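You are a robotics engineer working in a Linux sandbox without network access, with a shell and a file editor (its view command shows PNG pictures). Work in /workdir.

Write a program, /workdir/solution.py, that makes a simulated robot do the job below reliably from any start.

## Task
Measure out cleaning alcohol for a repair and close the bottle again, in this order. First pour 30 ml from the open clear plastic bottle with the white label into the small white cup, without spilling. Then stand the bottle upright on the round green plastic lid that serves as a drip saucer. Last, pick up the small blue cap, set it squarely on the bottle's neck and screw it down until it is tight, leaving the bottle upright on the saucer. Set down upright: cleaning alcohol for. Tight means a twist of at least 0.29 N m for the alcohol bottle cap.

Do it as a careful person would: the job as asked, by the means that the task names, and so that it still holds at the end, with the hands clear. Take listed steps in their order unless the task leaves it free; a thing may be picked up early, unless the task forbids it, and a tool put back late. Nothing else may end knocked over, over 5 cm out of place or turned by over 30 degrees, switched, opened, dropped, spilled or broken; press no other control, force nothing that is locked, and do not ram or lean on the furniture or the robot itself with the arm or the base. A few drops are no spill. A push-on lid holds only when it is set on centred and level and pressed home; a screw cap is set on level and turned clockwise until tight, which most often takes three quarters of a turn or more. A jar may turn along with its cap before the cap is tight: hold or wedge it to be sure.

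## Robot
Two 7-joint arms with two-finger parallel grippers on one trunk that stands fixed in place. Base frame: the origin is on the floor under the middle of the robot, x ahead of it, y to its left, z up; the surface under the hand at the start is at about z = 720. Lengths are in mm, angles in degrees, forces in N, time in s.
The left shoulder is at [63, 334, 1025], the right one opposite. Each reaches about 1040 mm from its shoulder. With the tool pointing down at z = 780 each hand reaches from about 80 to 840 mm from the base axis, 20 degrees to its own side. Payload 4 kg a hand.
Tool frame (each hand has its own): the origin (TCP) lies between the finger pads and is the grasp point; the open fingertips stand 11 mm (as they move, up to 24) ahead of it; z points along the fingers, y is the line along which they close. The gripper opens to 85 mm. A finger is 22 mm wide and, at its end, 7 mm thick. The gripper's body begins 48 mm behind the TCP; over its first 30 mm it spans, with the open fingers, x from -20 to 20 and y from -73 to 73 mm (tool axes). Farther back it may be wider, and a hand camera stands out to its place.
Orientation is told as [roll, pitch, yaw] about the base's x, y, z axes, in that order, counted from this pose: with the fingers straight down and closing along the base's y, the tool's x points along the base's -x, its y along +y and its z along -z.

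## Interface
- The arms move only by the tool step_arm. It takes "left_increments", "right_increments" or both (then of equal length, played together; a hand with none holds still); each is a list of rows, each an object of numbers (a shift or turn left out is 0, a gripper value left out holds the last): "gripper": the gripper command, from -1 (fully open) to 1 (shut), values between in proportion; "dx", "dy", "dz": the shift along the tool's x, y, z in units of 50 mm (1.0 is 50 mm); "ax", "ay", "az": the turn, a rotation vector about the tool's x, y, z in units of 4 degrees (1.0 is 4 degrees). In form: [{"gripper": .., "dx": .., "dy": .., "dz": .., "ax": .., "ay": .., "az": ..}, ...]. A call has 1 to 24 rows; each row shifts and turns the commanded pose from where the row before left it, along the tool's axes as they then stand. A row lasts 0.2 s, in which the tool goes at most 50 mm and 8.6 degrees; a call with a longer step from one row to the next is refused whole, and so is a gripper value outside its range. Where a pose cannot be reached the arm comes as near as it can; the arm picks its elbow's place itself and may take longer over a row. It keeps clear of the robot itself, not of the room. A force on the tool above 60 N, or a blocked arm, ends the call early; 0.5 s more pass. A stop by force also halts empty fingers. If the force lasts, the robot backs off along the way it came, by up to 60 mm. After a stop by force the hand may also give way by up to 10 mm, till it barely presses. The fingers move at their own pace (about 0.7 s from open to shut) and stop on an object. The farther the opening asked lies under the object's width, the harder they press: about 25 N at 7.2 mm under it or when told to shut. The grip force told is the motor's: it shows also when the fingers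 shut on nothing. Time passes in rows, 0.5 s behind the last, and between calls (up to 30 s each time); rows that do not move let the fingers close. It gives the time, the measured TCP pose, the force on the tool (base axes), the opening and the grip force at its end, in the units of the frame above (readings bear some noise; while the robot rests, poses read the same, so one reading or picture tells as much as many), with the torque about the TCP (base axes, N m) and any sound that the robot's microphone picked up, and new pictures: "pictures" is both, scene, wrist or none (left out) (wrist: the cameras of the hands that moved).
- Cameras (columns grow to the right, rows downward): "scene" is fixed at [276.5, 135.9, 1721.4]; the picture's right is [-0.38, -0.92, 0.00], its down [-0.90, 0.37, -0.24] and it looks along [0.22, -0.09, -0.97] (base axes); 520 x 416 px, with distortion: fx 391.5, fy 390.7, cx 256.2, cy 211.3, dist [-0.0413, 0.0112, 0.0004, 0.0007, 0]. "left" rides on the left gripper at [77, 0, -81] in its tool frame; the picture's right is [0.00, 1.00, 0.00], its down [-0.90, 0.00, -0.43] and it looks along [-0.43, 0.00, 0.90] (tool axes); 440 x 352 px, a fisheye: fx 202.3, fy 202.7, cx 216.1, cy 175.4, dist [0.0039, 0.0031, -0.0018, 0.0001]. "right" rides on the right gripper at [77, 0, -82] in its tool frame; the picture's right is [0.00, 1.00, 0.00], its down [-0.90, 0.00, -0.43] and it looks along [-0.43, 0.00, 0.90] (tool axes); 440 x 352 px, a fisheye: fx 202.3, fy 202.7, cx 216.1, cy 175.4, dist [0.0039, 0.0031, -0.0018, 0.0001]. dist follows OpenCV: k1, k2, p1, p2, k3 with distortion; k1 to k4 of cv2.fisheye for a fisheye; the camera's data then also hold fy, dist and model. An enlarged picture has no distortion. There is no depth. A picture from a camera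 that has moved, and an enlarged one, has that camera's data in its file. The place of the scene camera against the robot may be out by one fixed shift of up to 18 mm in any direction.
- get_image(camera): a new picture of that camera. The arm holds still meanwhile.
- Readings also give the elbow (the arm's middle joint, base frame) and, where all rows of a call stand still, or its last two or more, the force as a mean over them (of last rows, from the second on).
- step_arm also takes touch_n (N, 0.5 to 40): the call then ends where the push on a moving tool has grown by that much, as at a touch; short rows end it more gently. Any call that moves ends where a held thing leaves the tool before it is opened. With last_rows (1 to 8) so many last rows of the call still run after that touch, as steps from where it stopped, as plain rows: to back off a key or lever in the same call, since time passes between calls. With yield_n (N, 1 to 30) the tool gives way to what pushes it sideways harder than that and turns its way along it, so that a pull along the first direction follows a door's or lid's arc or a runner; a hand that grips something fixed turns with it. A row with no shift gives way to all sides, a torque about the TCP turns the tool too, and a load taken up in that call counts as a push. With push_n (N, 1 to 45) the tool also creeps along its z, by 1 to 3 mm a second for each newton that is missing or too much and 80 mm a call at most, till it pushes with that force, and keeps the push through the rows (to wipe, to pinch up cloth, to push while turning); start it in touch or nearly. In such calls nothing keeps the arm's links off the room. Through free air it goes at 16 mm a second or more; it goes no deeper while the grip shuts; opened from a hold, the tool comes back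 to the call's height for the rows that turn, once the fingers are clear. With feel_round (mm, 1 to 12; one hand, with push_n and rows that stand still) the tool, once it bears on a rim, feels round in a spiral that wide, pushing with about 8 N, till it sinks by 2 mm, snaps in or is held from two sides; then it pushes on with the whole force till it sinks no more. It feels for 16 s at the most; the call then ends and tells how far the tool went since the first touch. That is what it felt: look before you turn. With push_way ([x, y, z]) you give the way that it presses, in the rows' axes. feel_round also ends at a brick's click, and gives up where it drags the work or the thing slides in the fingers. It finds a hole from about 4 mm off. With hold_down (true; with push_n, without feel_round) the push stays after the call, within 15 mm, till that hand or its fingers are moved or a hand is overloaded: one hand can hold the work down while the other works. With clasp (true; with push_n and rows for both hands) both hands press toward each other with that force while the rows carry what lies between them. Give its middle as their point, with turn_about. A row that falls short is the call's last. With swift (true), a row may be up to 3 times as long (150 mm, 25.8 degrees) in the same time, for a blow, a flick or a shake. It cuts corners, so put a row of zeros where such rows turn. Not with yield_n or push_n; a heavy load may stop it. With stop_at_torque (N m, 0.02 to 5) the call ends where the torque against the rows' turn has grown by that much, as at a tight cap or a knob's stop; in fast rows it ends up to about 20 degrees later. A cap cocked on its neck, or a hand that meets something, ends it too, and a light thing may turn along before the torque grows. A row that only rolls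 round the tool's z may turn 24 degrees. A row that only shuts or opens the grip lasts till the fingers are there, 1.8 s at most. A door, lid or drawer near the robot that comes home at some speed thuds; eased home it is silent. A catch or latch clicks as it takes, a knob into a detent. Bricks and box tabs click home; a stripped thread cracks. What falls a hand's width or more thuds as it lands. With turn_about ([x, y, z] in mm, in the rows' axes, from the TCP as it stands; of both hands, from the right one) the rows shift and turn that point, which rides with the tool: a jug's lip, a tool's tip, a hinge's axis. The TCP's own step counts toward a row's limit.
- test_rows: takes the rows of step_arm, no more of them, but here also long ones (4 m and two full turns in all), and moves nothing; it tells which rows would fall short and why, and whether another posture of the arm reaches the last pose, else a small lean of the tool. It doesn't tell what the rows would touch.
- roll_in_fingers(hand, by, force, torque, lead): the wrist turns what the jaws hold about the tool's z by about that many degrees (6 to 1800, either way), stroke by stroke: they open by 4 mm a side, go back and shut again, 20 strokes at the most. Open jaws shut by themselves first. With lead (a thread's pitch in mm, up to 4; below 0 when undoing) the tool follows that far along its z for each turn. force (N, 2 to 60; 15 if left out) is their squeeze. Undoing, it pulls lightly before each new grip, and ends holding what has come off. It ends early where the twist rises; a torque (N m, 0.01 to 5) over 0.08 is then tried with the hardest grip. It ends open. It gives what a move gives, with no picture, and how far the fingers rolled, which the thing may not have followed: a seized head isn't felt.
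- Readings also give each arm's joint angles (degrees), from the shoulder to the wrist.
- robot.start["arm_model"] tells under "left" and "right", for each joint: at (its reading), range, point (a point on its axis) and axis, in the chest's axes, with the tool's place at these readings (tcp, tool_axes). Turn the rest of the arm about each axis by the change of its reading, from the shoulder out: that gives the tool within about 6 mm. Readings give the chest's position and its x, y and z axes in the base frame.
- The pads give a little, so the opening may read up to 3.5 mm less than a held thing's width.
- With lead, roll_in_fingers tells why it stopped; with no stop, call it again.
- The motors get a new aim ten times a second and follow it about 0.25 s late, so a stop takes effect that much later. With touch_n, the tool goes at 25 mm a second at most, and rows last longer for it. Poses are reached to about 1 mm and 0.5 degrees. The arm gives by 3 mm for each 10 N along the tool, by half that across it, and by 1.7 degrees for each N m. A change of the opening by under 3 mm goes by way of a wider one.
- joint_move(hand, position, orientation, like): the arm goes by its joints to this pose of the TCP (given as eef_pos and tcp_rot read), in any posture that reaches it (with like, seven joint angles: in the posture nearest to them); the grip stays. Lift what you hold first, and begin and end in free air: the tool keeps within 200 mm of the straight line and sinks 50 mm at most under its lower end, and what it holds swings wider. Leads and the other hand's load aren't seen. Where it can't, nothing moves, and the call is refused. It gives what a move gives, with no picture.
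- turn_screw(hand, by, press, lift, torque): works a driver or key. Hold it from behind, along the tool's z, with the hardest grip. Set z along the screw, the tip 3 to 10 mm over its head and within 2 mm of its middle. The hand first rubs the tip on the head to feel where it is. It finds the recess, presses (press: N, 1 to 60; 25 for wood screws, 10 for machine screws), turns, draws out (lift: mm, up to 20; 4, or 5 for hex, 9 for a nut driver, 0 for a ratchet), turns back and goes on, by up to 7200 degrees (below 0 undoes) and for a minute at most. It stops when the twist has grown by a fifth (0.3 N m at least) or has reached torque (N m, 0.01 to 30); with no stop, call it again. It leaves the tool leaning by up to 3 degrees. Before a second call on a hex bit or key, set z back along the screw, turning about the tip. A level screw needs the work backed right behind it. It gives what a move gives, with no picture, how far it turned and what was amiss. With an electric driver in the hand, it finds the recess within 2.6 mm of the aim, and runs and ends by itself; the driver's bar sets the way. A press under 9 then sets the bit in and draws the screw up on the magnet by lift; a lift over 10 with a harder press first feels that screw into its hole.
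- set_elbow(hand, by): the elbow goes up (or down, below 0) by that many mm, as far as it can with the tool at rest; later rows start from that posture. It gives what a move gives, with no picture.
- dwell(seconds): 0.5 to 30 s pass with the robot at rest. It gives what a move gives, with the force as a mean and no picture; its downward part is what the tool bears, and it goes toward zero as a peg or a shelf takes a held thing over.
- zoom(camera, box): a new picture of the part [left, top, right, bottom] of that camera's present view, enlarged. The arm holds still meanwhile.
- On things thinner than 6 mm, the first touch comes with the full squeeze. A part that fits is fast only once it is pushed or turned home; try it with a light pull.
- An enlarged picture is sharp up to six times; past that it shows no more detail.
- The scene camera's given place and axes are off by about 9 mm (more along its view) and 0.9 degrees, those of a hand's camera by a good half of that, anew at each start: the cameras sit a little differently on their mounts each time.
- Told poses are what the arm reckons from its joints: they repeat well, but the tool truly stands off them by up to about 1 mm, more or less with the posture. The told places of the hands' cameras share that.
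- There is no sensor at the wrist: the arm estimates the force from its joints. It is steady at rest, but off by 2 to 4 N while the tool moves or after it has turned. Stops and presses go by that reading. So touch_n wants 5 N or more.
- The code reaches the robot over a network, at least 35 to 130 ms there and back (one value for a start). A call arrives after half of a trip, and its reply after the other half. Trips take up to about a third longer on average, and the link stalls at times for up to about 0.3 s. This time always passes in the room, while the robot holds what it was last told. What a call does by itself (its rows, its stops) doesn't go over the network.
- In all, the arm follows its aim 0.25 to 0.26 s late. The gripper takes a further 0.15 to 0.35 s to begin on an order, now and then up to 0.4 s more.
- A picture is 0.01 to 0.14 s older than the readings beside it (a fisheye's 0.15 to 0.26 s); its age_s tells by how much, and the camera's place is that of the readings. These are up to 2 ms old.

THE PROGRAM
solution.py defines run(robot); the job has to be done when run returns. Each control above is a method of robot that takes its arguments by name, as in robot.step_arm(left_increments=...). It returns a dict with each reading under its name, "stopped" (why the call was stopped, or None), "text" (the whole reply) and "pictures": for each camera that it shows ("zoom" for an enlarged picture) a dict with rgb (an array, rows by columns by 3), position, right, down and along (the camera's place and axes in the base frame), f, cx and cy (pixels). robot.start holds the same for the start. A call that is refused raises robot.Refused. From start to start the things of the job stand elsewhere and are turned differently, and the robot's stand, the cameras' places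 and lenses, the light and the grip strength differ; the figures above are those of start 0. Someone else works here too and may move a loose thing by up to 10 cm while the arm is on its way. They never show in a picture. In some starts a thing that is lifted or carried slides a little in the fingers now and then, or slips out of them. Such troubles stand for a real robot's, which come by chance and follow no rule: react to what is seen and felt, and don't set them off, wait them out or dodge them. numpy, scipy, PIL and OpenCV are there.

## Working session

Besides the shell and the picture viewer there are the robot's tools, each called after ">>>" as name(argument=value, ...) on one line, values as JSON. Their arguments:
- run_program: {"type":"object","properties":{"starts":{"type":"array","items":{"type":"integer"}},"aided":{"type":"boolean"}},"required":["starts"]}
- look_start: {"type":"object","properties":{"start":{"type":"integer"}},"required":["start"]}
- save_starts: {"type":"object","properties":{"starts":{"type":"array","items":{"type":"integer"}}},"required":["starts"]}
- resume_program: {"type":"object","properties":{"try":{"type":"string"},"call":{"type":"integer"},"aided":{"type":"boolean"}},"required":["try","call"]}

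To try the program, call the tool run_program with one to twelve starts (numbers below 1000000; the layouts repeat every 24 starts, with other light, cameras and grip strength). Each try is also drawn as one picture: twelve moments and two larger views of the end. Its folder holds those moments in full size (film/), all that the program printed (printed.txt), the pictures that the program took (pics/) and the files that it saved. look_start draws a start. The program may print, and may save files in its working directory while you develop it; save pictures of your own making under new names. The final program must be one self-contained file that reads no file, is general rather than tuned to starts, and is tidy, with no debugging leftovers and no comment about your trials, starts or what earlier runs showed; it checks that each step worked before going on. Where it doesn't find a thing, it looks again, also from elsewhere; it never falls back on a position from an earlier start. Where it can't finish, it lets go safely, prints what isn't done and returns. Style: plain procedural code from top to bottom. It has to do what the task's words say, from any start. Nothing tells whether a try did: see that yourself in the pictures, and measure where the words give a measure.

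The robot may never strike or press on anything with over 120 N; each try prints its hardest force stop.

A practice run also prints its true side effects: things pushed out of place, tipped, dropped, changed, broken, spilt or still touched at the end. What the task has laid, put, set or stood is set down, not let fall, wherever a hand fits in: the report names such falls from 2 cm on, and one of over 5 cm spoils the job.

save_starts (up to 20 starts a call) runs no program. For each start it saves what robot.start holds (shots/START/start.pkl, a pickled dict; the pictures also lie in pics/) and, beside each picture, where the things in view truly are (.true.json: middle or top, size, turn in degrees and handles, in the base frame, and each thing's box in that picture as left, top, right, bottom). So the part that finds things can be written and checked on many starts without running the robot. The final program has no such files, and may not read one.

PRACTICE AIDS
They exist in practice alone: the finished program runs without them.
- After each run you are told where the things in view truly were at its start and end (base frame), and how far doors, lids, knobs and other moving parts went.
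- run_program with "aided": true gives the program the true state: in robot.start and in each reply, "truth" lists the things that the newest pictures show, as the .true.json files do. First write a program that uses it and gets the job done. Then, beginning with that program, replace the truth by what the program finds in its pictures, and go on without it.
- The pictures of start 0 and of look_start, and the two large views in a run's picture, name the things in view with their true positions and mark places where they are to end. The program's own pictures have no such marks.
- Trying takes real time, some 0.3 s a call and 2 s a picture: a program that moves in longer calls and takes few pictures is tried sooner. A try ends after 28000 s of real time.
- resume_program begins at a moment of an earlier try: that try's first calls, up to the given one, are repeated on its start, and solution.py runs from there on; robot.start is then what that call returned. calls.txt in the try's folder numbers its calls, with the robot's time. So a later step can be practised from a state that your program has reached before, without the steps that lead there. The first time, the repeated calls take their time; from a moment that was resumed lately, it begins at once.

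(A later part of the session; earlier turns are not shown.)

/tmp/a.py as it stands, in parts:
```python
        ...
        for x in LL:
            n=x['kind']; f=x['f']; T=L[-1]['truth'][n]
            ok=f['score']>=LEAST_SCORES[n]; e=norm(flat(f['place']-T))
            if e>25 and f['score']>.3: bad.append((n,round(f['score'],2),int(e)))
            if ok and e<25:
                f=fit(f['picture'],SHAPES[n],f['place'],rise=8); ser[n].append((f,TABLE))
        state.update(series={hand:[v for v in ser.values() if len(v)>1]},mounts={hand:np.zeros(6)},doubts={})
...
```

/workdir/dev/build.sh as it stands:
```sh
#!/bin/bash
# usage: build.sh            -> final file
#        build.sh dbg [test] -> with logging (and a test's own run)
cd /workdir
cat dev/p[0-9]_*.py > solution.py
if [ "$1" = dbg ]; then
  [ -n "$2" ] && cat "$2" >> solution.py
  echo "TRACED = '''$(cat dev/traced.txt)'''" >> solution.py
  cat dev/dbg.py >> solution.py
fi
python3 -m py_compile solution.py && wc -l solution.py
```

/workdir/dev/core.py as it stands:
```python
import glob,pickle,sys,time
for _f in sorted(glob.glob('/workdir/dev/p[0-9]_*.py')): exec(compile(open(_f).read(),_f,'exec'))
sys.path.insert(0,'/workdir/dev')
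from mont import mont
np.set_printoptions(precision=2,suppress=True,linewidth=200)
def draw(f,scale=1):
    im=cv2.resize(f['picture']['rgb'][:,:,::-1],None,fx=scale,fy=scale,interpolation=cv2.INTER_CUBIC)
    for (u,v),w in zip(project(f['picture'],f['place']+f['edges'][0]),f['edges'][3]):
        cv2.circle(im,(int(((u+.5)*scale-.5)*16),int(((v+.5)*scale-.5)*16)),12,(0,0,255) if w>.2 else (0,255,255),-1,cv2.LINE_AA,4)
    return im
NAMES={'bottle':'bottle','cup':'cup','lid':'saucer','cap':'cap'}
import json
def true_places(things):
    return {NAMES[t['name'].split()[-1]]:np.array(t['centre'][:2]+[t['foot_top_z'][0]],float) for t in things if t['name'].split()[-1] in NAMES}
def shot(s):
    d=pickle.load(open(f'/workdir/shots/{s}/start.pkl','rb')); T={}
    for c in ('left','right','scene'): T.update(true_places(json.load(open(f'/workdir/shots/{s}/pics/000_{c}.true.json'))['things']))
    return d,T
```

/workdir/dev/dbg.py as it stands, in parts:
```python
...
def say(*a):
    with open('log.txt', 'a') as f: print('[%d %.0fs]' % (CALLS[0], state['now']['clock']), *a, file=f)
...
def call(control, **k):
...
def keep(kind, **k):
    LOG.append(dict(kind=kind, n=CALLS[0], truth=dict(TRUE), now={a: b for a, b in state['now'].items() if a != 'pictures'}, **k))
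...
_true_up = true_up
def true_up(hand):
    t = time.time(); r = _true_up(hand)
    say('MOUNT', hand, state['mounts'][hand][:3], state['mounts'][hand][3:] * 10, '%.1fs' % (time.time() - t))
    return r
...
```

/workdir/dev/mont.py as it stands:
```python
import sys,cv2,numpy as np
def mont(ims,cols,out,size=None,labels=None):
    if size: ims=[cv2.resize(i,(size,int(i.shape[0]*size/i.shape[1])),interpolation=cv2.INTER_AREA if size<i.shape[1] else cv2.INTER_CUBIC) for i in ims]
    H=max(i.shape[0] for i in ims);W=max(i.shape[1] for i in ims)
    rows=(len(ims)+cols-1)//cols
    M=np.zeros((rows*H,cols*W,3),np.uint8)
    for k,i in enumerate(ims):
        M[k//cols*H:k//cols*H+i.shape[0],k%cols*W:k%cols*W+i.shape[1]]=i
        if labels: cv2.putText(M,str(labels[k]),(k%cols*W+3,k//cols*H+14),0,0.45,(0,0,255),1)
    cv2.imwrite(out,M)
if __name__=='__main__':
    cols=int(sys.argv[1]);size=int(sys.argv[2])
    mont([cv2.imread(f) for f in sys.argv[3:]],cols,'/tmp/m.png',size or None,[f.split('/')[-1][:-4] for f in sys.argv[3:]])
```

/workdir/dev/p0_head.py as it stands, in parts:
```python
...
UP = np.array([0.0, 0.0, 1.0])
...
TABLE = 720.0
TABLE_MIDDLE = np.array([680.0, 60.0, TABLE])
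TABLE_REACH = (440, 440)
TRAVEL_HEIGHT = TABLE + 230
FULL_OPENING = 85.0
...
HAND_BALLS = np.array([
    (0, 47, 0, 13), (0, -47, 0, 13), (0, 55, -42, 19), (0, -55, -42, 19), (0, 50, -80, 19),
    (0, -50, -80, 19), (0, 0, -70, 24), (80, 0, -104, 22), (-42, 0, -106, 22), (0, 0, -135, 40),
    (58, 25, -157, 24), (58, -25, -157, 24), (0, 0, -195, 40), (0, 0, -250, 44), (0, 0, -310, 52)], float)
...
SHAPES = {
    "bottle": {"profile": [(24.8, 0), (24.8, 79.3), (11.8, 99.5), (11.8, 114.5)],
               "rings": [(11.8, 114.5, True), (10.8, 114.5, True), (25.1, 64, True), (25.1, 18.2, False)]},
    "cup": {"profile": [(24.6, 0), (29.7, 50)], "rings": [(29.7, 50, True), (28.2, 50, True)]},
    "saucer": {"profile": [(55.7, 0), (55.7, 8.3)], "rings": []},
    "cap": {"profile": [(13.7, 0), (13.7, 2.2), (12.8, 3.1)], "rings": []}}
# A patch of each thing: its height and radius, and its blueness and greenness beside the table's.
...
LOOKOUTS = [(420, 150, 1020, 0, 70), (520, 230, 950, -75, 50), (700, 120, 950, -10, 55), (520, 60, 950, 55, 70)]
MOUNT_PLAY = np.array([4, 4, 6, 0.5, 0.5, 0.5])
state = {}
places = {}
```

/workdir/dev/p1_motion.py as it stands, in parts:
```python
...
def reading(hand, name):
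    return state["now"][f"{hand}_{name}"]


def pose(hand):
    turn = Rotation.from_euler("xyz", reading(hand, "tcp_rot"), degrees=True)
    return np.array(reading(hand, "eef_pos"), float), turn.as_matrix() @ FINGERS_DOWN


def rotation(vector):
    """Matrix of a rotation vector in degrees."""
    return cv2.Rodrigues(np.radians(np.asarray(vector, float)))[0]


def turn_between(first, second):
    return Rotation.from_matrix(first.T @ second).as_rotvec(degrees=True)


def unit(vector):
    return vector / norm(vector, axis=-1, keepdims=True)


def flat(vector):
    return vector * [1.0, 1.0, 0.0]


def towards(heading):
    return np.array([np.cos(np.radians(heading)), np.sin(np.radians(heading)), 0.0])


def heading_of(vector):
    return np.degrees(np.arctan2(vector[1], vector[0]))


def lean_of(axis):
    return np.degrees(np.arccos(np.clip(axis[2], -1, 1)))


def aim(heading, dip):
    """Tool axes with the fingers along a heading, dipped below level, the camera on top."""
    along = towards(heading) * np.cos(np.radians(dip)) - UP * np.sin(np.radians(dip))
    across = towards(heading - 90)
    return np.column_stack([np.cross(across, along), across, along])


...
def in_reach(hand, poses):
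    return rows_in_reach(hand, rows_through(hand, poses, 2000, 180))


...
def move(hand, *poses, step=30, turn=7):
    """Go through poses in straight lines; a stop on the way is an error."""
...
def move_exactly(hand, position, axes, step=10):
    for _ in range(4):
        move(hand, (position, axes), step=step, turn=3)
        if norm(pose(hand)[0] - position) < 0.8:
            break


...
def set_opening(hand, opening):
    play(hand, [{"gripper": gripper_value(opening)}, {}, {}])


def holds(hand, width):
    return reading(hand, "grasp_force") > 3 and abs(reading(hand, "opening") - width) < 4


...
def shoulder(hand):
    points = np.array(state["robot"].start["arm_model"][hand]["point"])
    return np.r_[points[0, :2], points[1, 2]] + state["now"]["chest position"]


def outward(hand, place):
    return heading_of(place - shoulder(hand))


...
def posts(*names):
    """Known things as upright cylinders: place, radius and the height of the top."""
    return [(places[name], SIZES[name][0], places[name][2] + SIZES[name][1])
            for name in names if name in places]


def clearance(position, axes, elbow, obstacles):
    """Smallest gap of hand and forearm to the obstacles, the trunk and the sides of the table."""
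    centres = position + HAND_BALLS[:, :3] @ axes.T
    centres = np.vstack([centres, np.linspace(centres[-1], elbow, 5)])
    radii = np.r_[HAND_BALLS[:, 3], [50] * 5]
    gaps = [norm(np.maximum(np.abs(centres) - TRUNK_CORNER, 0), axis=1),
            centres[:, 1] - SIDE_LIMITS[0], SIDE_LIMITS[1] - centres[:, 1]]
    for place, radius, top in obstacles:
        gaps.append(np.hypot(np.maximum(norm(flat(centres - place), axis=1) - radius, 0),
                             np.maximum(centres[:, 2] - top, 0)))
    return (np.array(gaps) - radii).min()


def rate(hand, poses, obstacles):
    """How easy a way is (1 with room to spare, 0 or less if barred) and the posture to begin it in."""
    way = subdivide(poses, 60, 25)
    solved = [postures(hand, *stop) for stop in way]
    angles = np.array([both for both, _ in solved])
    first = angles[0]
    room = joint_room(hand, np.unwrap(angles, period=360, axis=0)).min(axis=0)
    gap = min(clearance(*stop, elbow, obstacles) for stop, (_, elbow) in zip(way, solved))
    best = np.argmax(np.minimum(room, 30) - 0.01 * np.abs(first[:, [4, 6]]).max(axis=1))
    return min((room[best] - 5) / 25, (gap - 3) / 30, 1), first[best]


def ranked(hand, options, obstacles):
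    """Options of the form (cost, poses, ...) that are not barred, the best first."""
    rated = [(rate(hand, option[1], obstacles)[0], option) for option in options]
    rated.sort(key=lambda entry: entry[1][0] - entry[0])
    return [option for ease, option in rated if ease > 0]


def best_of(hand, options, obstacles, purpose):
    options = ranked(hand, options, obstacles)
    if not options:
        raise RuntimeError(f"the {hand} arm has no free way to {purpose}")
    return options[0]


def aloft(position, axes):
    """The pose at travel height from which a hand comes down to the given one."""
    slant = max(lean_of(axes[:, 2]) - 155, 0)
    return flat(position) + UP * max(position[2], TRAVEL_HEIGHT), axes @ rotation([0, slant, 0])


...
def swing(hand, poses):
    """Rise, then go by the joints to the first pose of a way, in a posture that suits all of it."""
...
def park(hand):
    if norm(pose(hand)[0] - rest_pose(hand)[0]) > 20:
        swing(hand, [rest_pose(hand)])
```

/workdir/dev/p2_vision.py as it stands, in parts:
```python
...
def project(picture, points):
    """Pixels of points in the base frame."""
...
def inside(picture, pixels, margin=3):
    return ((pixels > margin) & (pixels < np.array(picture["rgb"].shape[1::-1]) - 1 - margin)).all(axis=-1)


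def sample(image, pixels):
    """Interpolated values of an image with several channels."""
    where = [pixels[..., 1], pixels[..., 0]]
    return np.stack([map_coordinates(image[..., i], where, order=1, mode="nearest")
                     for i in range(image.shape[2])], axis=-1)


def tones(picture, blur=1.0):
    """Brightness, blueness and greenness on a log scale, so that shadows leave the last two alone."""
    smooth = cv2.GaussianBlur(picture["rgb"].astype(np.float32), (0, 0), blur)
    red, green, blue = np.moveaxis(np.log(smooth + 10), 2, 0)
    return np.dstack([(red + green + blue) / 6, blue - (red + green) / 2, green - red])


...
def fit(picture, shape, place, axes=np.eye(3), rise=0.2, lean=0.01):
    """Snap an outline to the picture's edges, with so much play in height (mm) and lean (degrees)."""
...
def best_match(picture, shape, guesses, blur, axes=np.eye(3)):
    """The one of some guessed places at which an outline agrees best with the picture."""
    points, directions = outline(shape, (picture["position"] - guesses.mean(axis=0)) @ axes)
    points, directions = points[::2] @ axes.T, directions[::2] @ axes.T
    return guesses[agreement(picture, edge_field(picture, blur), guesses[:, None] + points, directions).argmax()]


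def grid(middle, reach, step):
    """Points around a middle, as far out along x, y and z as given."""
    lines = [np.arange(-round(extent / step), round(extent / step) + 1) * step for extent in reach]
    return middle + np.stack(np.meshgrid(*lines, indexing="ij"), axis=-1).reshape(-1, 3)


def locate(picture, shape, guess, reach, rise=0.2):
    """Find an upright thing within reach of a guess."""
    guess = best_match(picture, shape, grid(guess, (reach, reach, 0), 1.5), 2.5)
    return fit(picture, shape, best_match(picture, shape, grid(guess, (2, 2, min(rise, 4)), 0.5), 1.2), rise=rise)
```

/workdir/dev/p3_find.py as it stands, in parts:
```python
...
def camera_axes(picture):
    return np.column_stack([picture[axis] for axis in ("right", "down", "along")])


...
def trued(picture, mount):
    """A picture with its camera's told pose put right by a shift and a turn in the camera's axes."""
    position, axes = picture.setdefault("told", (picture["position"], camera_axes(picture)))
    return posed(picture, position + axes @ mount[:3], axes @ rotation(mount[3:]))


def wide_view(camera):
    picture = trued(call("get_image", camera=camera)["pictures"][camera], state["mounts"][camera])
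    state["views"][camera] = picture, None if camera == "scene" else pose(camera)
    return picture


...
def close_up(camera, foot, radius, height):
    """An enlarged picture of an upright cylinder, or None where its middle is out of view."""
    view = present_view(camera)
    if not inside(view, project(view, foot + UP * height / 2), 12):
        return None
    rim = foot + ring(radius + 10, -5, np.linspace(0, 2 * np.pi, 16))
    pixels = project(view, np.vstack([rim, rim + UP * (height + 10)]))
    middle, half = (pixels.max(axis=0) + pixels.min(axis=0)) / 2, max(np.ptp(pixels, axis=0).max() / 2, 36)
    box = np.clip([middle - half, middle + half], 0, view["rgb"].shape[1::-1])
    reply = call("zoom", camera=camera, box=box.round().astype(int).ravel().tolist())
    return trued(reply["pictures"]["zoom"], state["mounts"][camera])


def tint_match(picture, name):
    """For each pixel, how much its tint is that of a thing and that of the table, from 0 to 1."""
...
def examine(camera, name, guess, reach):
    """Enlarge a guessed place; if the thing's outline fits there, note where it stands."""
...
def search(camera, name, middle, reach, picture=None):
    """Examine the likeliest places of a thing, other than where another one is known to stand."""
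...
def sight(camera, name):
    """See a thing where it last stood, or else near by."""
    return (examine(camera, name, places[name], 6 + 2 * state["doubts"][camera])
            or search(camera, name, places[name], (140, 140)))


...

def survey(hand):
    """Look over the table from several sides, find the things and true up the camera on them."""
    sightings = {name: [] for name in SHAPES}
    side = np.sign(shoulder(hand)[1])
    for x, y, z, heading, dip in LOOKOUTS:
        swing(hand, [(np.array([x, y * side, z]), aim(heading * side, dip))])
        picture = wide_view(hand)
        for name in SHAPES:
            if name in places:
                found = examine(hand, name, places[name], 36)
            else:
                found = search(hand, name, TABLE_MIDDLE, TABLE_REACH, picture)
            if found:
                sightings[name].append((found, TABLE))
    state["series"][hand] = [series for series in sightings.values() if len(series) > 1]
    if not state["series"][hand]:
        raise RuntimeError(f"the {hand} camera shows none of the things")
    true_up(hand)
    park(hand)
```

View /tmp/m.png

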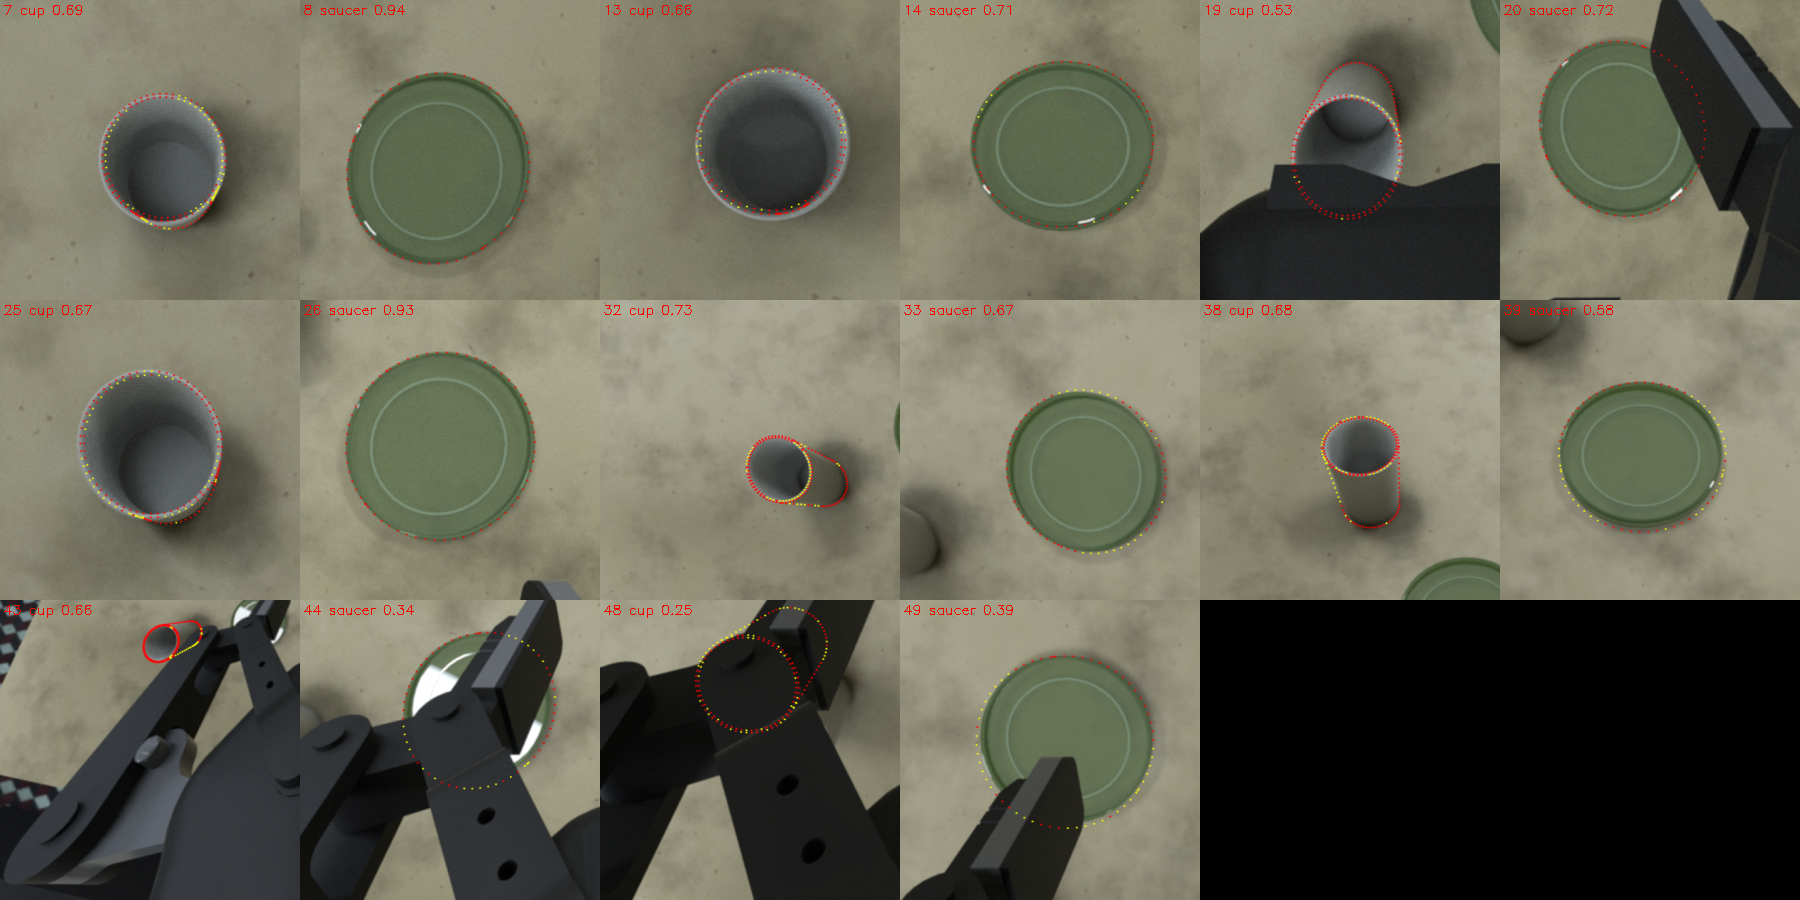

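```bash
cd /workdir; python3 - <<'E'
s=open('dev/p2_vision.py').read()
a=s.index('def locate')
s=s[:a]+'''def locate(picture, shape, guess, reach, rise):
    """Find an upright thing within reach of a guess, and about within rise of its height."""
    guess = best_match(picture, shape, grid(guess, (reach, reach, 0), 1.5), 2.5)
    farther = np.linspace(-2 * rise, 2 * rise, 9)[:, None, None] * unit(guess - picture["position"])
    guesses = (grid(guess, (3, 3, 0), 0.6) + farther).reshape(-1, 3)
    return fit(picture, shape, best_match(picture, shape, guesses, 1.2), rise=2 * rise)


'''
open('dev/p2_vision.py','w').write(s)
s=open('dev/p0_head.py').read()
s=s.replace('[(13.7, 0), (13.7, 2.2), (12.8, 3.1)]','[(13.5, 0), (13.5, 2.2), (12.7, 3)]')
open('dev/p0_head.py','w').write(s)
s=open('/tmp/a.py').read()
s=s.replace("n=x['kind']; f=x['f'];","n=x['kind']; f=locate(x['f']['picture'],SHAPES[n],L[-1]['truth'][n]+[5,5,0],24,8);").replace("if ok and e<25:","if ok and e<25 and unit(T-f['picture']['position'])@f['picture']['along']>.55:").replace("f=fit(f['picture'],SHAPES[n],f['place'],rise=8); ","")
open('/tmp/a.py','w').write(s)
E
time python3 /tmp/a.py
```

```text
0 left [ 1.38 -0.36  3.32  0.06  0.83  0.19] mean [ 1.15 -1.45] sd [0.32 0.3 ] 13
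0 right [ 1.07  1.61 -2.62 -0.03  0.23  0.07] mean [-1.24 -0.27] sd [0.47 0.59] 13
5 left [-2.04 -3.16 -7.67 -0.07  0.17 -0.26] mean [-0.65  0.21] sd [0.35 0.26] 12
5 right [ 2.69  1.17 -5.36 -0.28  0.   -0.27] mean [ 1.42 -0.18] sd [0.44 0.49] 11
    cup [-0.88  2.44  0.  ] 0.7891488985757472
    cap [2.79 0.77 0.  ] 0.9869881058606879
6 left [ -2.64  -1.92 -10.47   0.58  -0.44   0.02] mean [1.21 1.28] sd [0.87 0.7 ] 11
    saucer [-1.93 -1.9   0.  ] 0.9111882692941431
6 right [-0.09  2.15 -8.99 -0.07  0.16 -0.27] mean [-0.92 -1.3 ] sd [0.55 0.58] 12
    bottle [-1.94 -1.71  0.  ] 0.7069474776153426
3 left [-2.34  1.33  6.7  -0.62  0.43 -0.04] mean [-1.48  0.44] sd [0.21 0.77] 13
3 right [  0.42   1.72 -14.68  -0.43   0.14  -0.34] mean [ 1.03 -0.05] sd [1.   0.59] 11
    cup [-2.45 -0.52  0.  ] 0.7208008663146603
13 left [-6.71  2.76  0.26 -0.5   0.15 -0.24] mean [-1.6  -0.29] sd [0.3  0.35] 13
    cup [1.96 1.94 0.  ] 0.4567024759062377
13 right [ 3.08  3.48  3.56  0.29  0.05 -0.03] mean [1.45 0.68] sd [0.27 0.57] 10
    saucer [-2.58  1.39  0.  ] 0.9267940279778338
    cap [-2.32  1.97  0.  ] 0.9889122415768383
    cap [-2.16  2.76  0.  ] 0.98750346064056
20 left [-3.13  2.23  0.74  0.02 -0.2   0.53] mean [-1.75  0.66] sd [0.44 0.91] 13
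    bottle [2.54 1.59 0.  ] 0.7525209516912849
20 right [-5.72 -3.72 -6.72  0.15  0.15 -0.04] mean [1.08 0.6 ] sd [0.52 0.45] 15
bottle [0.3  1.73 0.68] [0.59 0.48 0.09]
cup [0.07 1.54 0.72] [0.72 0.56 0.11]
saucer [0.15 1.41 0.93] [0.25 0.6  0.06]
cap [0.37 1.62 0.99] [1.49 0.66 0.02]
[('cap', np.float64(0.4), 39)]
real	0m41.392s
user	0m37.337s
sys	0m1.664s
```

```bash
cd /workdir; cat runs/014_start20/pics/0*_right.json | head -c 900; echo; cat >> dev/core.py <<'E'
def load_pic(f):
    j=json.load(open(f[:-4]+'.json')); j=j.get('camera',j) if isinstance(j.get('camera'),dict) else j
    p={k:(np.array(v) if isinstance(v,list) and k!='dist' else v) for k,v in j.items()}
    p['rgb']=cv2.imread(f)[:,:,::-1].copy(); return p
E
cat > /tmp/a.py <<'E'
exec(open('/workdir/dev/core.py').read())
import re
ims=[]
for s in (0,5,6,3,13,20):
    M={l.split()[3]:np.array([float(x) for x in re.findall(r'-?\d+\.\d*',l.split('MOUNT')[1])][:6])*[1,1,1,.1,.1,.1] for l in open(f'runs/014_start{s}/printed.txt') if 'MOUNT' in l}
    pics=[trued(load_pic(f),M[h]) for h in M for f in sorted(glob.glob(f'runs/014_start{s}/pics/*_{h}.png'))[1:]]
    spots=grid(TABLE_MIDDLE,(*TABLE_REACH,0),4)
    votes=[]
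    for p in pics:
        im=tones(p,.6)[...,0]
        odd=np.abs(im-cv2.medianBlur(np.uint8(im*90),9)/90-.5/90)
        odd=cv2.dilate(odd,np.ones((3,3)))
        tab=cv2.blur(tint_match(p,'cap')[...,1],(15,15))
        px=project(p,spots); v=sample(np.dstack([odd,tab]),px)
        w=inside(p,px)*(v[:,1]>.5)/norm(spots-p['position'],axis=1)**4
        votes.append((v[:,0]>.05,w))
    v=np.array(votes); c=(v[:,0]*v[:,1]).sum(0)/(v[:,1].sum(0)+1e-20); c[v[:,1].sum(0)==0]=1
    c=c.reshape(221,-1)[::-1,::-1]
    ims.append(np.dstack([c*255,c*255*(c<.6),c*255*(c<.6)]).astype(np.uint8)[:,:,::-1].copy())
mont(ims,3,'/tmp/m.png',500)
E
python3 /tmp/a.py
```

```text
{"position": [443.6, -159.8, 1088.6], "right": [-0.0003, 1.0, -0.0003], "down": [0.9026, 0.0004, 0.4306], "along": [0.4306, -0.0002, -0.9026], "f": 202.3, "cx": 216.1, "cy": 175.4, "fy": 202.7, "dist": [0.0039, 0.0031, -0.0018, 0.0001], "model": "fisheye", "age_s": 0.175}{"position": [466.1, -149.8, 1121.2], "right": [-0.0006, -1.0, -0.0028], "down": [-0.9951, 0.0003, 0.0989], "along": [-0.0989, 0.0028, -0.9951], "f": 202.3, "cx": 216.1, "cy": 175.4, "fy": 202.7, "dist": [0.0039, 0.0031, -0.0018, 0.0001], "model": "fisheye", "age_s": 0.18}{"position": [523.2, -223.0, 1060.1], "right": [0.9653, -0.261, -0.0048], "down": [-0.2538, -0.9339, -0.2519], "along": [0.0613, 0.2444, -0.9677], "f": 202.3, "cx": 216.1, "cy": 175.4, "fy": 202.7, "dist": [0.0039, 0.0031, -0.0018, 0.0001], "model": "fisheye", "age_s": 0.205}{"position": [717.0, -115.7, 1060.2], "right": [0.1759, -0.9844, -0.0002], "dow
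```

View /tmp/m.png

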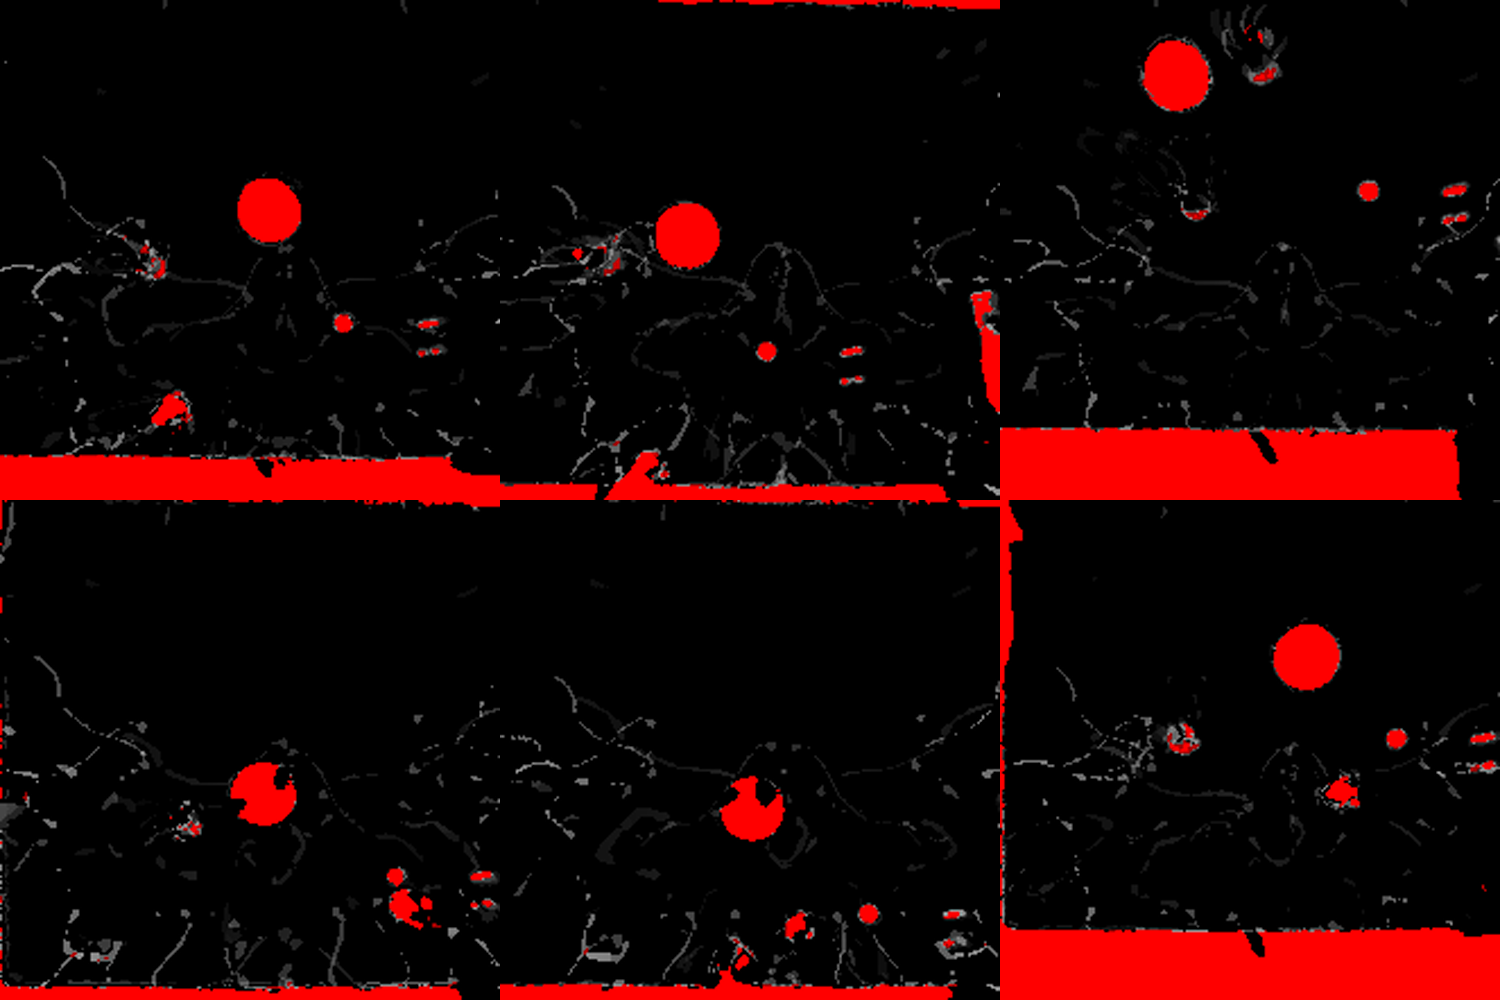

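```bash
cd /workdir; python3 - <<'E'
s=open('dev/p3_find.py').read()
s=s.replace('''    if not inside(view, project(view, foot + UP * height / 2), 12):
        return None
''','''    centre = foot + UP * height / 2
    if not inside(view, project(view, centre), 12) or unit(centre - view["position"]) @ view["along"] < 0.55:
        return None
''')
a=s.index('def survey')
s=s[:a]+'''def lookouts(hand):
    side = np.sign(shoulder(hand)[1])
    return [(np.array([x, y * side, z]), aim(heading * side, dip)) for x, y, z, heading, dip in LOOKOUTS]


def survey(hand):
    """Look over the table from several sides, find the things and true up the camera on them."""
    sightings, pictures = {name: [] for name in SHAPES}, []
    for lookout in lookouts(hand):
        swing(hand, [lookout])
        pictures.append(wide_view(hand))
        for name in SHAPES:
            found = (name in places and examine(hand, name, places[name], 30)
                     or search(hand, name, TABLE_MIDDLE, TABLE_REACH, pictures[-1]))
            sightings[name] += [found] if found else []
    park(hand)
    true_up(hand, {name: series for name, series in sightings.items() if len(series) > 1})
    return [trued(picture, state["mounts"][hand]) for picture in pictures]


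def find_again(name, hand):
    """Search the whole table with the scene camera, then with a free hand from its lookouts."""
    if search("scene", name, TABLE_MIDDLE, TABLE_REACH):
        return
    for lookout in lookouts(hand):
        swing(hand, [lookout])
        if search(hand, name, TABLE_MIDDLE, TABLE_REACH):
            park(hand)
            return
    raise RuntimeError(f"the {name} is nowhere to be seen")


def chart_clutter(pictures):
    """Spots, apart from the job's things, at which most pictures show something other than table."""
    spots = grid(TABLE_MIDDLE, (*TABLE_REACH, 0), 4)
    votes, weights = np.full((2, len(spots)), 1e-20)
    for picture in pictures:
        shade = np.uint8(tones(picture, 0.6)[..., 0] * 90)
        specks = cv2.dilate(cv2.absdiff(shade, cv2.medianBlur(shade, 9)), np.ones((3, 3)))
        table = cv2.blur(tint_match(picture, "cap")[..., 1], (15, 15))
        pixels = project(picture, spots)
        speck, on_table = sample(np.dstack([specks, table]), pixels).T
        weight = inside(picture, pixels) * (on_table > 0.5) / norm(spots - picture["position"], axis=1) ** 4
        votes, weights = votes + weight * (speck > 4.5), weights + weight
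    apart = [norm(spots - places[name], axis=1) > SIZES[name][0] + 40 for name in places]
    return spots[(votes > 0.6 * weights) & np.all(apart, axis=0)]


def settle(hand, name):
    """Look at a thing until it is twice seen at the same place, or twice not seen."""
    last = sight(hand, name)
    for _ in range(8):
        call("dwell", seconds=0.5)
        found = sight(hand, name)
        if not (found or last) or found and last and norm(flat(found["place"] - last["place"])) < 1.2:
            return found
        last = found
    return None


def come_near(hand, name, options, obstacles, looks):
    """Follow the best way to a thing through its first stops, looking at each; return the rest of it."""
    for _ in range(5):
        planned = places[name]
        way = best_of(hand, options(hand), obstacles(), f"the {name}")[1]
        swing(hand, way)
        for count, (position, axes) in enumerate(way[1:looks + 1], 1):
            move(hand, (position + places[name] - planned, axes), step=20)
            found = settle(hand, name)
            if not found or norm(places[name] - planned) > 10:
                move(hand, *way[:count][::-1])
                break
        else:
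            return [(position + places[name] - planned, axes) for position, axes in way[looks:]]
        if not found:
            park(hand)
            find_again(name, hand)
    raise RuntimeError(f"the {name} could not be seen from near by")


'''
a=s.index('def true_up'); b=s.index('def lookouts')
s=s[:a]+'''def true_up(hand, sightings):
    """Work out how a hand's camera sits on its mount, so that all sightings of each thing agree."""
    if sum(map(len, sightings.values())) < 5:
        raise RuntimeError(f"the {hand} camera shows too few of the things")

    def misfit(values):
        gaps = [values[:6] / MOUNT_PLAY]
        for series, spot in zip(sightings.values(), values[6:].reshape(-1, 2)):
            for found in series:
                middle, told = found["edges"][0].mean(axis=0), found["picture"]
                camera = trued(told, values[:6])
                ray = camera_axes(camera) @ camera_axes(told).T @ (found["place"] + middle - told["position"])
                gap = camera["position"] + ray - middle - [*spot, TABLE]
                gaps.append((gap - 0.8 * unit(ray) * (gap @ unit(ray))) / (0.3 + norm(ray) / 1000))
        return np.concatenate(gaps)

    values = np.concatenate([np.zeros(6), *(places[name][:2] for name in sightings)])
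    for loss in ("soft_l1", "cauchy"):
        values = least_squares(misfit, values, loss=loss, f_scale=3).x
    state["mounts"][hand], state["doubts"][hand] = values[:6], 1.5
    for name, spot in zip(sightings, values[6:].reshape(-1, 2)):
        if norm(spot - places[name][:2]) < 25:
            places[name] = np.array([*spot, TABLE])


'''+s[b:]
open('dev/p3_find.py','w').write(s)

s=open('dev/p1_motion.py').read()
s=s.replace('''def clearance(position, axes, elbow, obstacles):
    """Smallest gap of hand and forearm to the obstacles, the trunk and the sides of the table."""
    centres = position + HAND_BALLS[:, :3] @ axes.T
    centres = np.vstack([centres, np.linspace(centres[-1], elbow, 5)])
    radii = np.r_[HAND_BALLS[:, 3], [50] * 5]
''','''def arm_balls(hand, position, axes, elbow):
    """Centres and radii of balls that cover a hand, the bottle if it is carried, and the forearm."""
    balls = np.vstack([BOTTLE_BALLS, HAND_BALLS]) if hand == "left" and state["grip"] else HAND_BALLS
    centres = position + balls[:, :3] @ axes.T
    return np.vstack([centres, np.linspace(centres[-1], elbow, 5)]), np.r_[balls[:, 3], [50] * 5]


def clearance(centres, radii, obstacles):
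    """Smallest gap of some balls to the obstacles, the trunk and the sides of the table."""
''')
s=s.replace('''    gap = min(clearance(*stop, elbow, obstacles) for stop, (_, elbow) in zip(way, solved))
    best = np.argmax(np.minimum(room, 30) - 0.01 * np.abs(first[:, [4, 6]]).max(axis=1))
''','''    gap = min(clearance(*arm_balls(hand, *stop, elbow), obstacles) for stop, (_, elbow) in zip(way, solved))
    if np.allclose(poses[0][0], pose(hand)[0]):
        best = np.argmin(norm(first - reading(hand, "joint angles"), axis=1))
    else:
        best = np.argmax(np.minimum(room, 30) - 0.01 * np.abs(first[:, [4, 6]]).max(axis=1))
''')
open('dev/p1_motion.py','w').write(s)
s=open('dev/p0_head.py').read()
s=s.replace('''SIZES =''','''BOTTLE_BALLS = np.array([(-40, 0, 14, 27), (0, 0, 3, 25), (42, 0, -8, 14)], float)
SIZES =''')
s=s.replace('''state = {}''','''MOUTH_HEIGHT, MOUTH_RADIUS = 114.5, 11.0
CARRY_HEIGHTS = (18, 85)
# The lip's way in pouring: the bottle's tilt, and the lip's distance from the cup's axis and its height.
LIP_WAY = np.array([(0, 85, 133), (25, 50, 133), (45, 24, 114), (65, 7, 90), (78, 6, 72), (120, 6, 68)], float)
state = {}''')
open('dev/p0_head.py','w').write(s)
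E
cat > dev/p5_bottle.py <<'E'
# ---------------------------------------------------------------- the bottle

def grasp_way(heading, dip, height, behind):
    """Stops on the way to a grip round the standing bottle."""
    stops = [(places["bottle"] - towards(heading) * (behind + back) + UP * (height + up), aim(heading, dip))
             for back, up in ((105, 90), (55, 10), (0, 0))]
    return [aloft(*stops[0]), *stops]


def lifting_options(hand):
    ahead = outward(hand, places["bottle"])
    for turn in range(-90, 91, 10):
        onward = flat(TABLE_MIDDLE) + UP * TRAVEL_HEIGHT, aim(outward(hand, TABLE_MIDDLE), 15)
        way = grasp_way(ahead + turn, 15, 55, 3)
        yield abs(turn) / 200, [*way, way[1], onward]


def close_on_bottle(options, obstacles):
    for _ in range(3):
        grip = come_near("left", "bottle", options, obstacles, 3)[0]
        move_exactly("left", *grip)
        set_opening("left", 57)
        set_opening("left", 0)
        if holds("left", 49):
            return
        let_go_of_bottle()
    raise RuntimeError("the fingers did not close on the bottle")


def let_go_of_bottle():
    set_opening("left", 57)
    set_opening("left", FULL_OPENING)
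    state["grip"] = None
    position, axes = pose("left")
    back = -unit(flat(axes[:, 2]))
    move("left", (position + back * 25 + UP * 25, axes), (position + back * 70 + UP * 90, axes), step=12)


def note_grip(foot, frame):
    position, axes = pose("left")
    state["grip"] = axes.T @ (foot - position), axes.T @ frame


def held_bottle():
    """The held bottle's foot and axes; their x lies along the hand's heading."""
    position, axes = pose("left")
    return position + axes @ state["grip"][0], axes @ state["grip"][1]


def hand_for(foot, frame):
    axes = frame @ state["grip"][1].T
    return foot - axes @ state["grip"][0], axes


def see_held_bottle():
    """Measure anew how the bottle sits in the fingers."""
    foot, frame = held_bottle()
    picture = close_up("left", foot + frame[:, 2] * 60 - UP * 60, 25, 120)
    found = fit(picture, SHAPES["bottle"], foot, frame, rise=20, lean=10)
    found = fit(picture, SHAPES["bottle"], found["place"], found["axes"], rise=20, lean=10)
    note_grip(found["place"], found["axes"])
    return found


def take_bottle():
    close_on_bottle(lifting_options, lambda: posts("cup"))
    note_grip(places["bottle"], rotation(UP * heading_of(pose("left")[1][:, 2])))


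def carrying_options(goal, onward):
    """Ways to carry the upright bottle to a pose of the hand: low, or else over the cup."""
    foot, frame = held_bottle()
    goal_height = (goal[0] + goal[1] @ state["grip"][0])[2]
    for height in CARRY_HEIGHTS:
        lifted = hand_for(flat(foot) + UP * (TABLE + height), rotation(UP * heading_of(frame[:, 0])))
        yield height / 200, [pose("left"), lifted, (goal[0] + UP * (TABLE + height - goal_height), goal[1]),
                             goal, *onward]


def carry(options, purpose):
    """Carry the bottle by the best of some options, and return what else that option tells."""
    for _, way, *rest in ranked("left", options, posts("cup"))[:12]:
        if in_reach("left", way[1:]):
            move("left", way[1], step=6, turn=2)
            move("left", *way[2:4], step=14, turn=4)
            return rest
    raise RuntimeError(f"the left arm has no free way to {purpose}")


def pouring_pose(heading, side, tilt):
    """The hand's pose with the bottle tilted to one side of the heading, towards the cup."""
    ahead = towards(heading + side)
    tilted = rotation(np.cross(UP, ahead) * tilt)
    back, height = (np.interp(tilt, LIP_WAY[:, 0], column) for column in LIP_WAY.T[1:])
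    lip = places["cup"] - ahead * back + UP * height
    return hand_for(lip - tilted @ (ahead * MOUTH_RADIUS + UP * MOUTH_HEIGHT), tilted @ rotation(UP * heading))


def pouring_options():
    for turn in range(-90, 91, 15):
        heading = outward("left", places["cup"]) + turn
        for side in (-78, -62, 62, 78):
            tilting = [pouring_pose(heading, side, tilt) for tilt in (0, 25, 45, 65, 92)]
            if rate("left", tilting[2:], [])[0] > 0:
                for cost, way in carrying_options(tilting[0], tilting[1:2]):
                    yield cost + abs(turn) / 300 - abs(side) / 200, way, heading, side


def tilt_bottle(heading, side, start, end, turn):
    tilts = np.linspace(start, end, int(abs(end - start) / turn) + 2)[1:]
    move("left", *(pouring_pose(heading, side, tilt) for tilt in tilts))


E
cat > dev/t2.py <<'E'
def run(robot):
    cameras = ("scene", "left", "right")
    state.update(robot=robot, now=robot.start, views={}, grip=None, mounts={c: np.zeros(6) for c in cameras}, doubts={c: 8.0 for c in cameras})
    park('left'); park('right')
    survey('left')
    take_bottle()
    keep('held', f=see_held_bottle(), tilt=0)
    for _ in range(3):
        planned=places['cup']
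        heading, side = carry(pouring_options(), 'the cup')
        say('heading', heading, side)
        settle('left','cup')
        if norm(planned-places['cup'])<10: break
    keep('held', f=see_held_bottle(), tilt=0)
    for tilt in (80,82,84,86,88):
        tilt_bottle(heading, side, 0, 72, 5)
        tilt_bottle(heading, side, 72, tilt, 1)
        keep('pour', pic=robot.get_image(camera='left')['pictures']['left'], tilt=tilt)
        call('dwell', seconds=3)
        say('tilt', tilt, lean_of(held_bottle()[1][:,2]), reading('left','joint angles'))
        keep('pour', pic=robot.get_image(camera='left')['pictures']['left'], tilt=tilt, got=lean_of(held_bottle()[1][:,2]))
        tilt_bottle(heading, side, tilt, 65, 3)
        tilt_bottle(heading, side, 65, 0, 4)
        call('dwell', seconds=2)
        keep('held', f=see_held_bottle(), tilt=tilt)
        sight('left','cup')
        call('dwell', seconds=3)
        keep('held', f=see_held_bottle(), tilt=tilt)
        say('grip', state['grip'][0], turn_between(state['grip'][1], aim(0,15).T))
E
echo "survey search take_bottle carry come_near find_again" > dev/traced.txt
sed -i 's/^def true_up(hand):/def true_up(hand, s):/; s/_true_up(hand)/_true_up(hand, s)/' dev/dbg.py
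dev/build.sh dbg dev/t2.py
```

```text
861 solution.py
```

>>> run_program(starts=[0,5,3], aided=true)

```text
start 0: the program ran to its end; ended at 204 s after 148 calls; force stops 0; side effects: alcohol is still touched; picture: runs/015_start0/film.png
truly, at the start (base frame, mm): cleaning alcohol bottle middle [400.0, 193.0, 777.0], turned 6.0 degrees; parts washing cup middle [651.0, 241.0, 745.0], turned -153.0 degrees; green plastic lid middle [748.0, 26.0, 724.0], turned 176.0 degrees; alcohol bottle cap middle [550.0, -105.0, 721.0], turned 90.0 degrees; blackened fuse middle [550.0, -255.0, 723.0], turned 100.0 degrees; glass fuse middle [500.0, -255.0, 723.0], turned 100.0 degrees; dusting brush middle [548.0, -415.0, 724.0], turned 10.0 degrees
truly, at the end (base frame, mm): cleaning alcohol bottle middle [644.0, 338.0, 795.0], turned 80.0 degrees; parts washing cup middle [651.0, 241.0, 745.0], turned -153.0 degrees; green plastic lid middle [748.0, 26.0, 724.0], turned 176.0 degrees; dusting brush middle [548.0, -415.0, 724.0], turned 10.0 degrees; sorting tray middle [430.0, -540.0, 731.0], turned 90.0 degrees; grey 9 V battery middle [578.0, -500.0, 728.0], turned -180.0 degrees; spares drawer middle [456.0, 220.0, 556.0], slid to 0.0 (shut 0.0, open 280.0); blue 9 V battery middle [578.0, -540.0, 728.0], turned -180.0 degrees; blackened fuse middle [550.0, -255.0, 723.0], turned 100.0 degrees; alcohol bottle cap middle [550.0, -105.0, 721.0], turned 90.0 degrees
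truly, parts that move: spares drawer slides from 0 (shut) to 280 (open) mm: 0 at the start, 0 to 0 on the way, 0 at the end

start 5: the program ran to its end; ended at 212 s after 150 calls; force stops 0; side effects: alcohol is still touched; picture: runs/015_start5/film.png
truly, at the start (base frame, mm): cleaning alcohol bottle middle [299.0, 235.0, 777.0], turned -122.0 degrees; parts washing cup middle [660.0, 317.0, 745.0], turned 6.0 degrees; green plastic lid middle [703.0, 170.0, 724.0], turned 107.0 degrees; alcohol bottle cap middle [500.0, 30.0, 721.0], turned 90.0 degrees; blackened fuse middle [500.0, -120.0, 723.0], turned 100.0 degrees
truly, at the end (base frame, mm): cleaning alcohol bottle middle [665.0, 415.0, 794.0], turned -32.0 degrees; parts washing cup middle [660.0, 317.0, 745.0], turned 6.0 degrees; green plastic lid middle [703.0, 170.0, 724.0], turned 107.0 degrees; grey 9 V battery middle [528.0, -450.0, 728.0], turned -180.0 degrees; blue 9 V battery middle [528.0, -490.0, 728.0], turned -180.0 degrees; dusting brush middle [498.0, -365.0, 724.0], turned 10.0 degrees; sorting tray middle [380.0, -490.0, 731.0], turned 90.0 degrees; spares drawer middle [406.0, 270.0, 556.0], slid to 0.0 (shut 0.0, open 280.0); alcohol bottle cap middle [500.0, 30.0, 721.0], turned 90.0 degrees; glass fuse middle [450.0, -120.0, 723.0], turned 100.0 degrees; blackened fuse middle [500.0, -120.0, 723.0], turned 100.0 degrees
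truly, parts that move: spares drawer slides from 0 (shut) to 280 (open) mm: 0 at the start, 0 to 0 on the way, 0 at the end

start 3: the program ran to its end; ended at 215 s after 147 calls; force stops 0; side effects: alcohol is still touched; something was spilt; picture: runs/015_start3/film.png
truly, at the start (base frame, mm): cleaning alcohol bottle middle [405.0, -212.0, 777.0], turned -64.0 degrees; parts washing cup middle [552.0, 176.0, 745.0], turned -50.0 degrees; green plastic lid middle [602.0, 36.0, 724.0], turned -139.0 degrees; blackened fuse middle [455.0, -350.0, 723.0], turned 100.0 degrees; dusting brush middle [498.0, -465.0, 724.0], turned 10.0 degrees; glass fuse middle [405.0, -350.0, 723.0], turned 100.0 degrees; grey 9 V battery middle [528.0, -550.0, 728.0], turned -180.0 degrees; blue 9 V battery middle [528.0, -590.0, 728.0], turned -180.0 degrees; alcohol bottle cap middle [455.0, -200.0, 721.0], turned 90.0 degrees; sorting tray middle [380.0, -590.0, 731.0], turned 90.0 degrees
truly, at the end (base frame, mm): cleaning alcohol bottle middle [459.0, 190.0, 780.0], turned -24.0 degrees; parts washing cup middle [552.0, 176.0, 745.0], turned -50.0 degrees; green plastic lid middle [602.0, 36.0, 724.0], turned -139.0 degrees; spares drawer middle [406.0, 170.0, 556.0], slid to 0.0 (shut 0.0, open 280.0); dusting brush middle [498.0, -465.0, 724.0], turned 10.0 degrees; blackened fuse middle [455.0, -350.0, 723.0], turned 100.0 degrees; glass fuse middle [405.0, -350.0, 723.0], turned 100.0 degrees; grey 9 V battery middle [528.0, -550.0, 728.0], turned -180.0 degrees; blue 9 V battery middle [528.0, -590.0, 728.0], turned -180.0 degrees; sorting tray middle [380.0, -590.0, 731.0], turned 90.0 degrees; alcohol bottle cap middle [455.0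, -200.0, 721.0], turned 90.0 degrees
truly, parts that move: spares drawer slides from 0 (shut) to 280 (open) mm: 0 at the start, 0 to 0 on the way, 0 at the end; tool drawer slides from 0 (shut) to 280 (open) mm: 0 at the start, 0 to 0 on the way, 0 at the end
```

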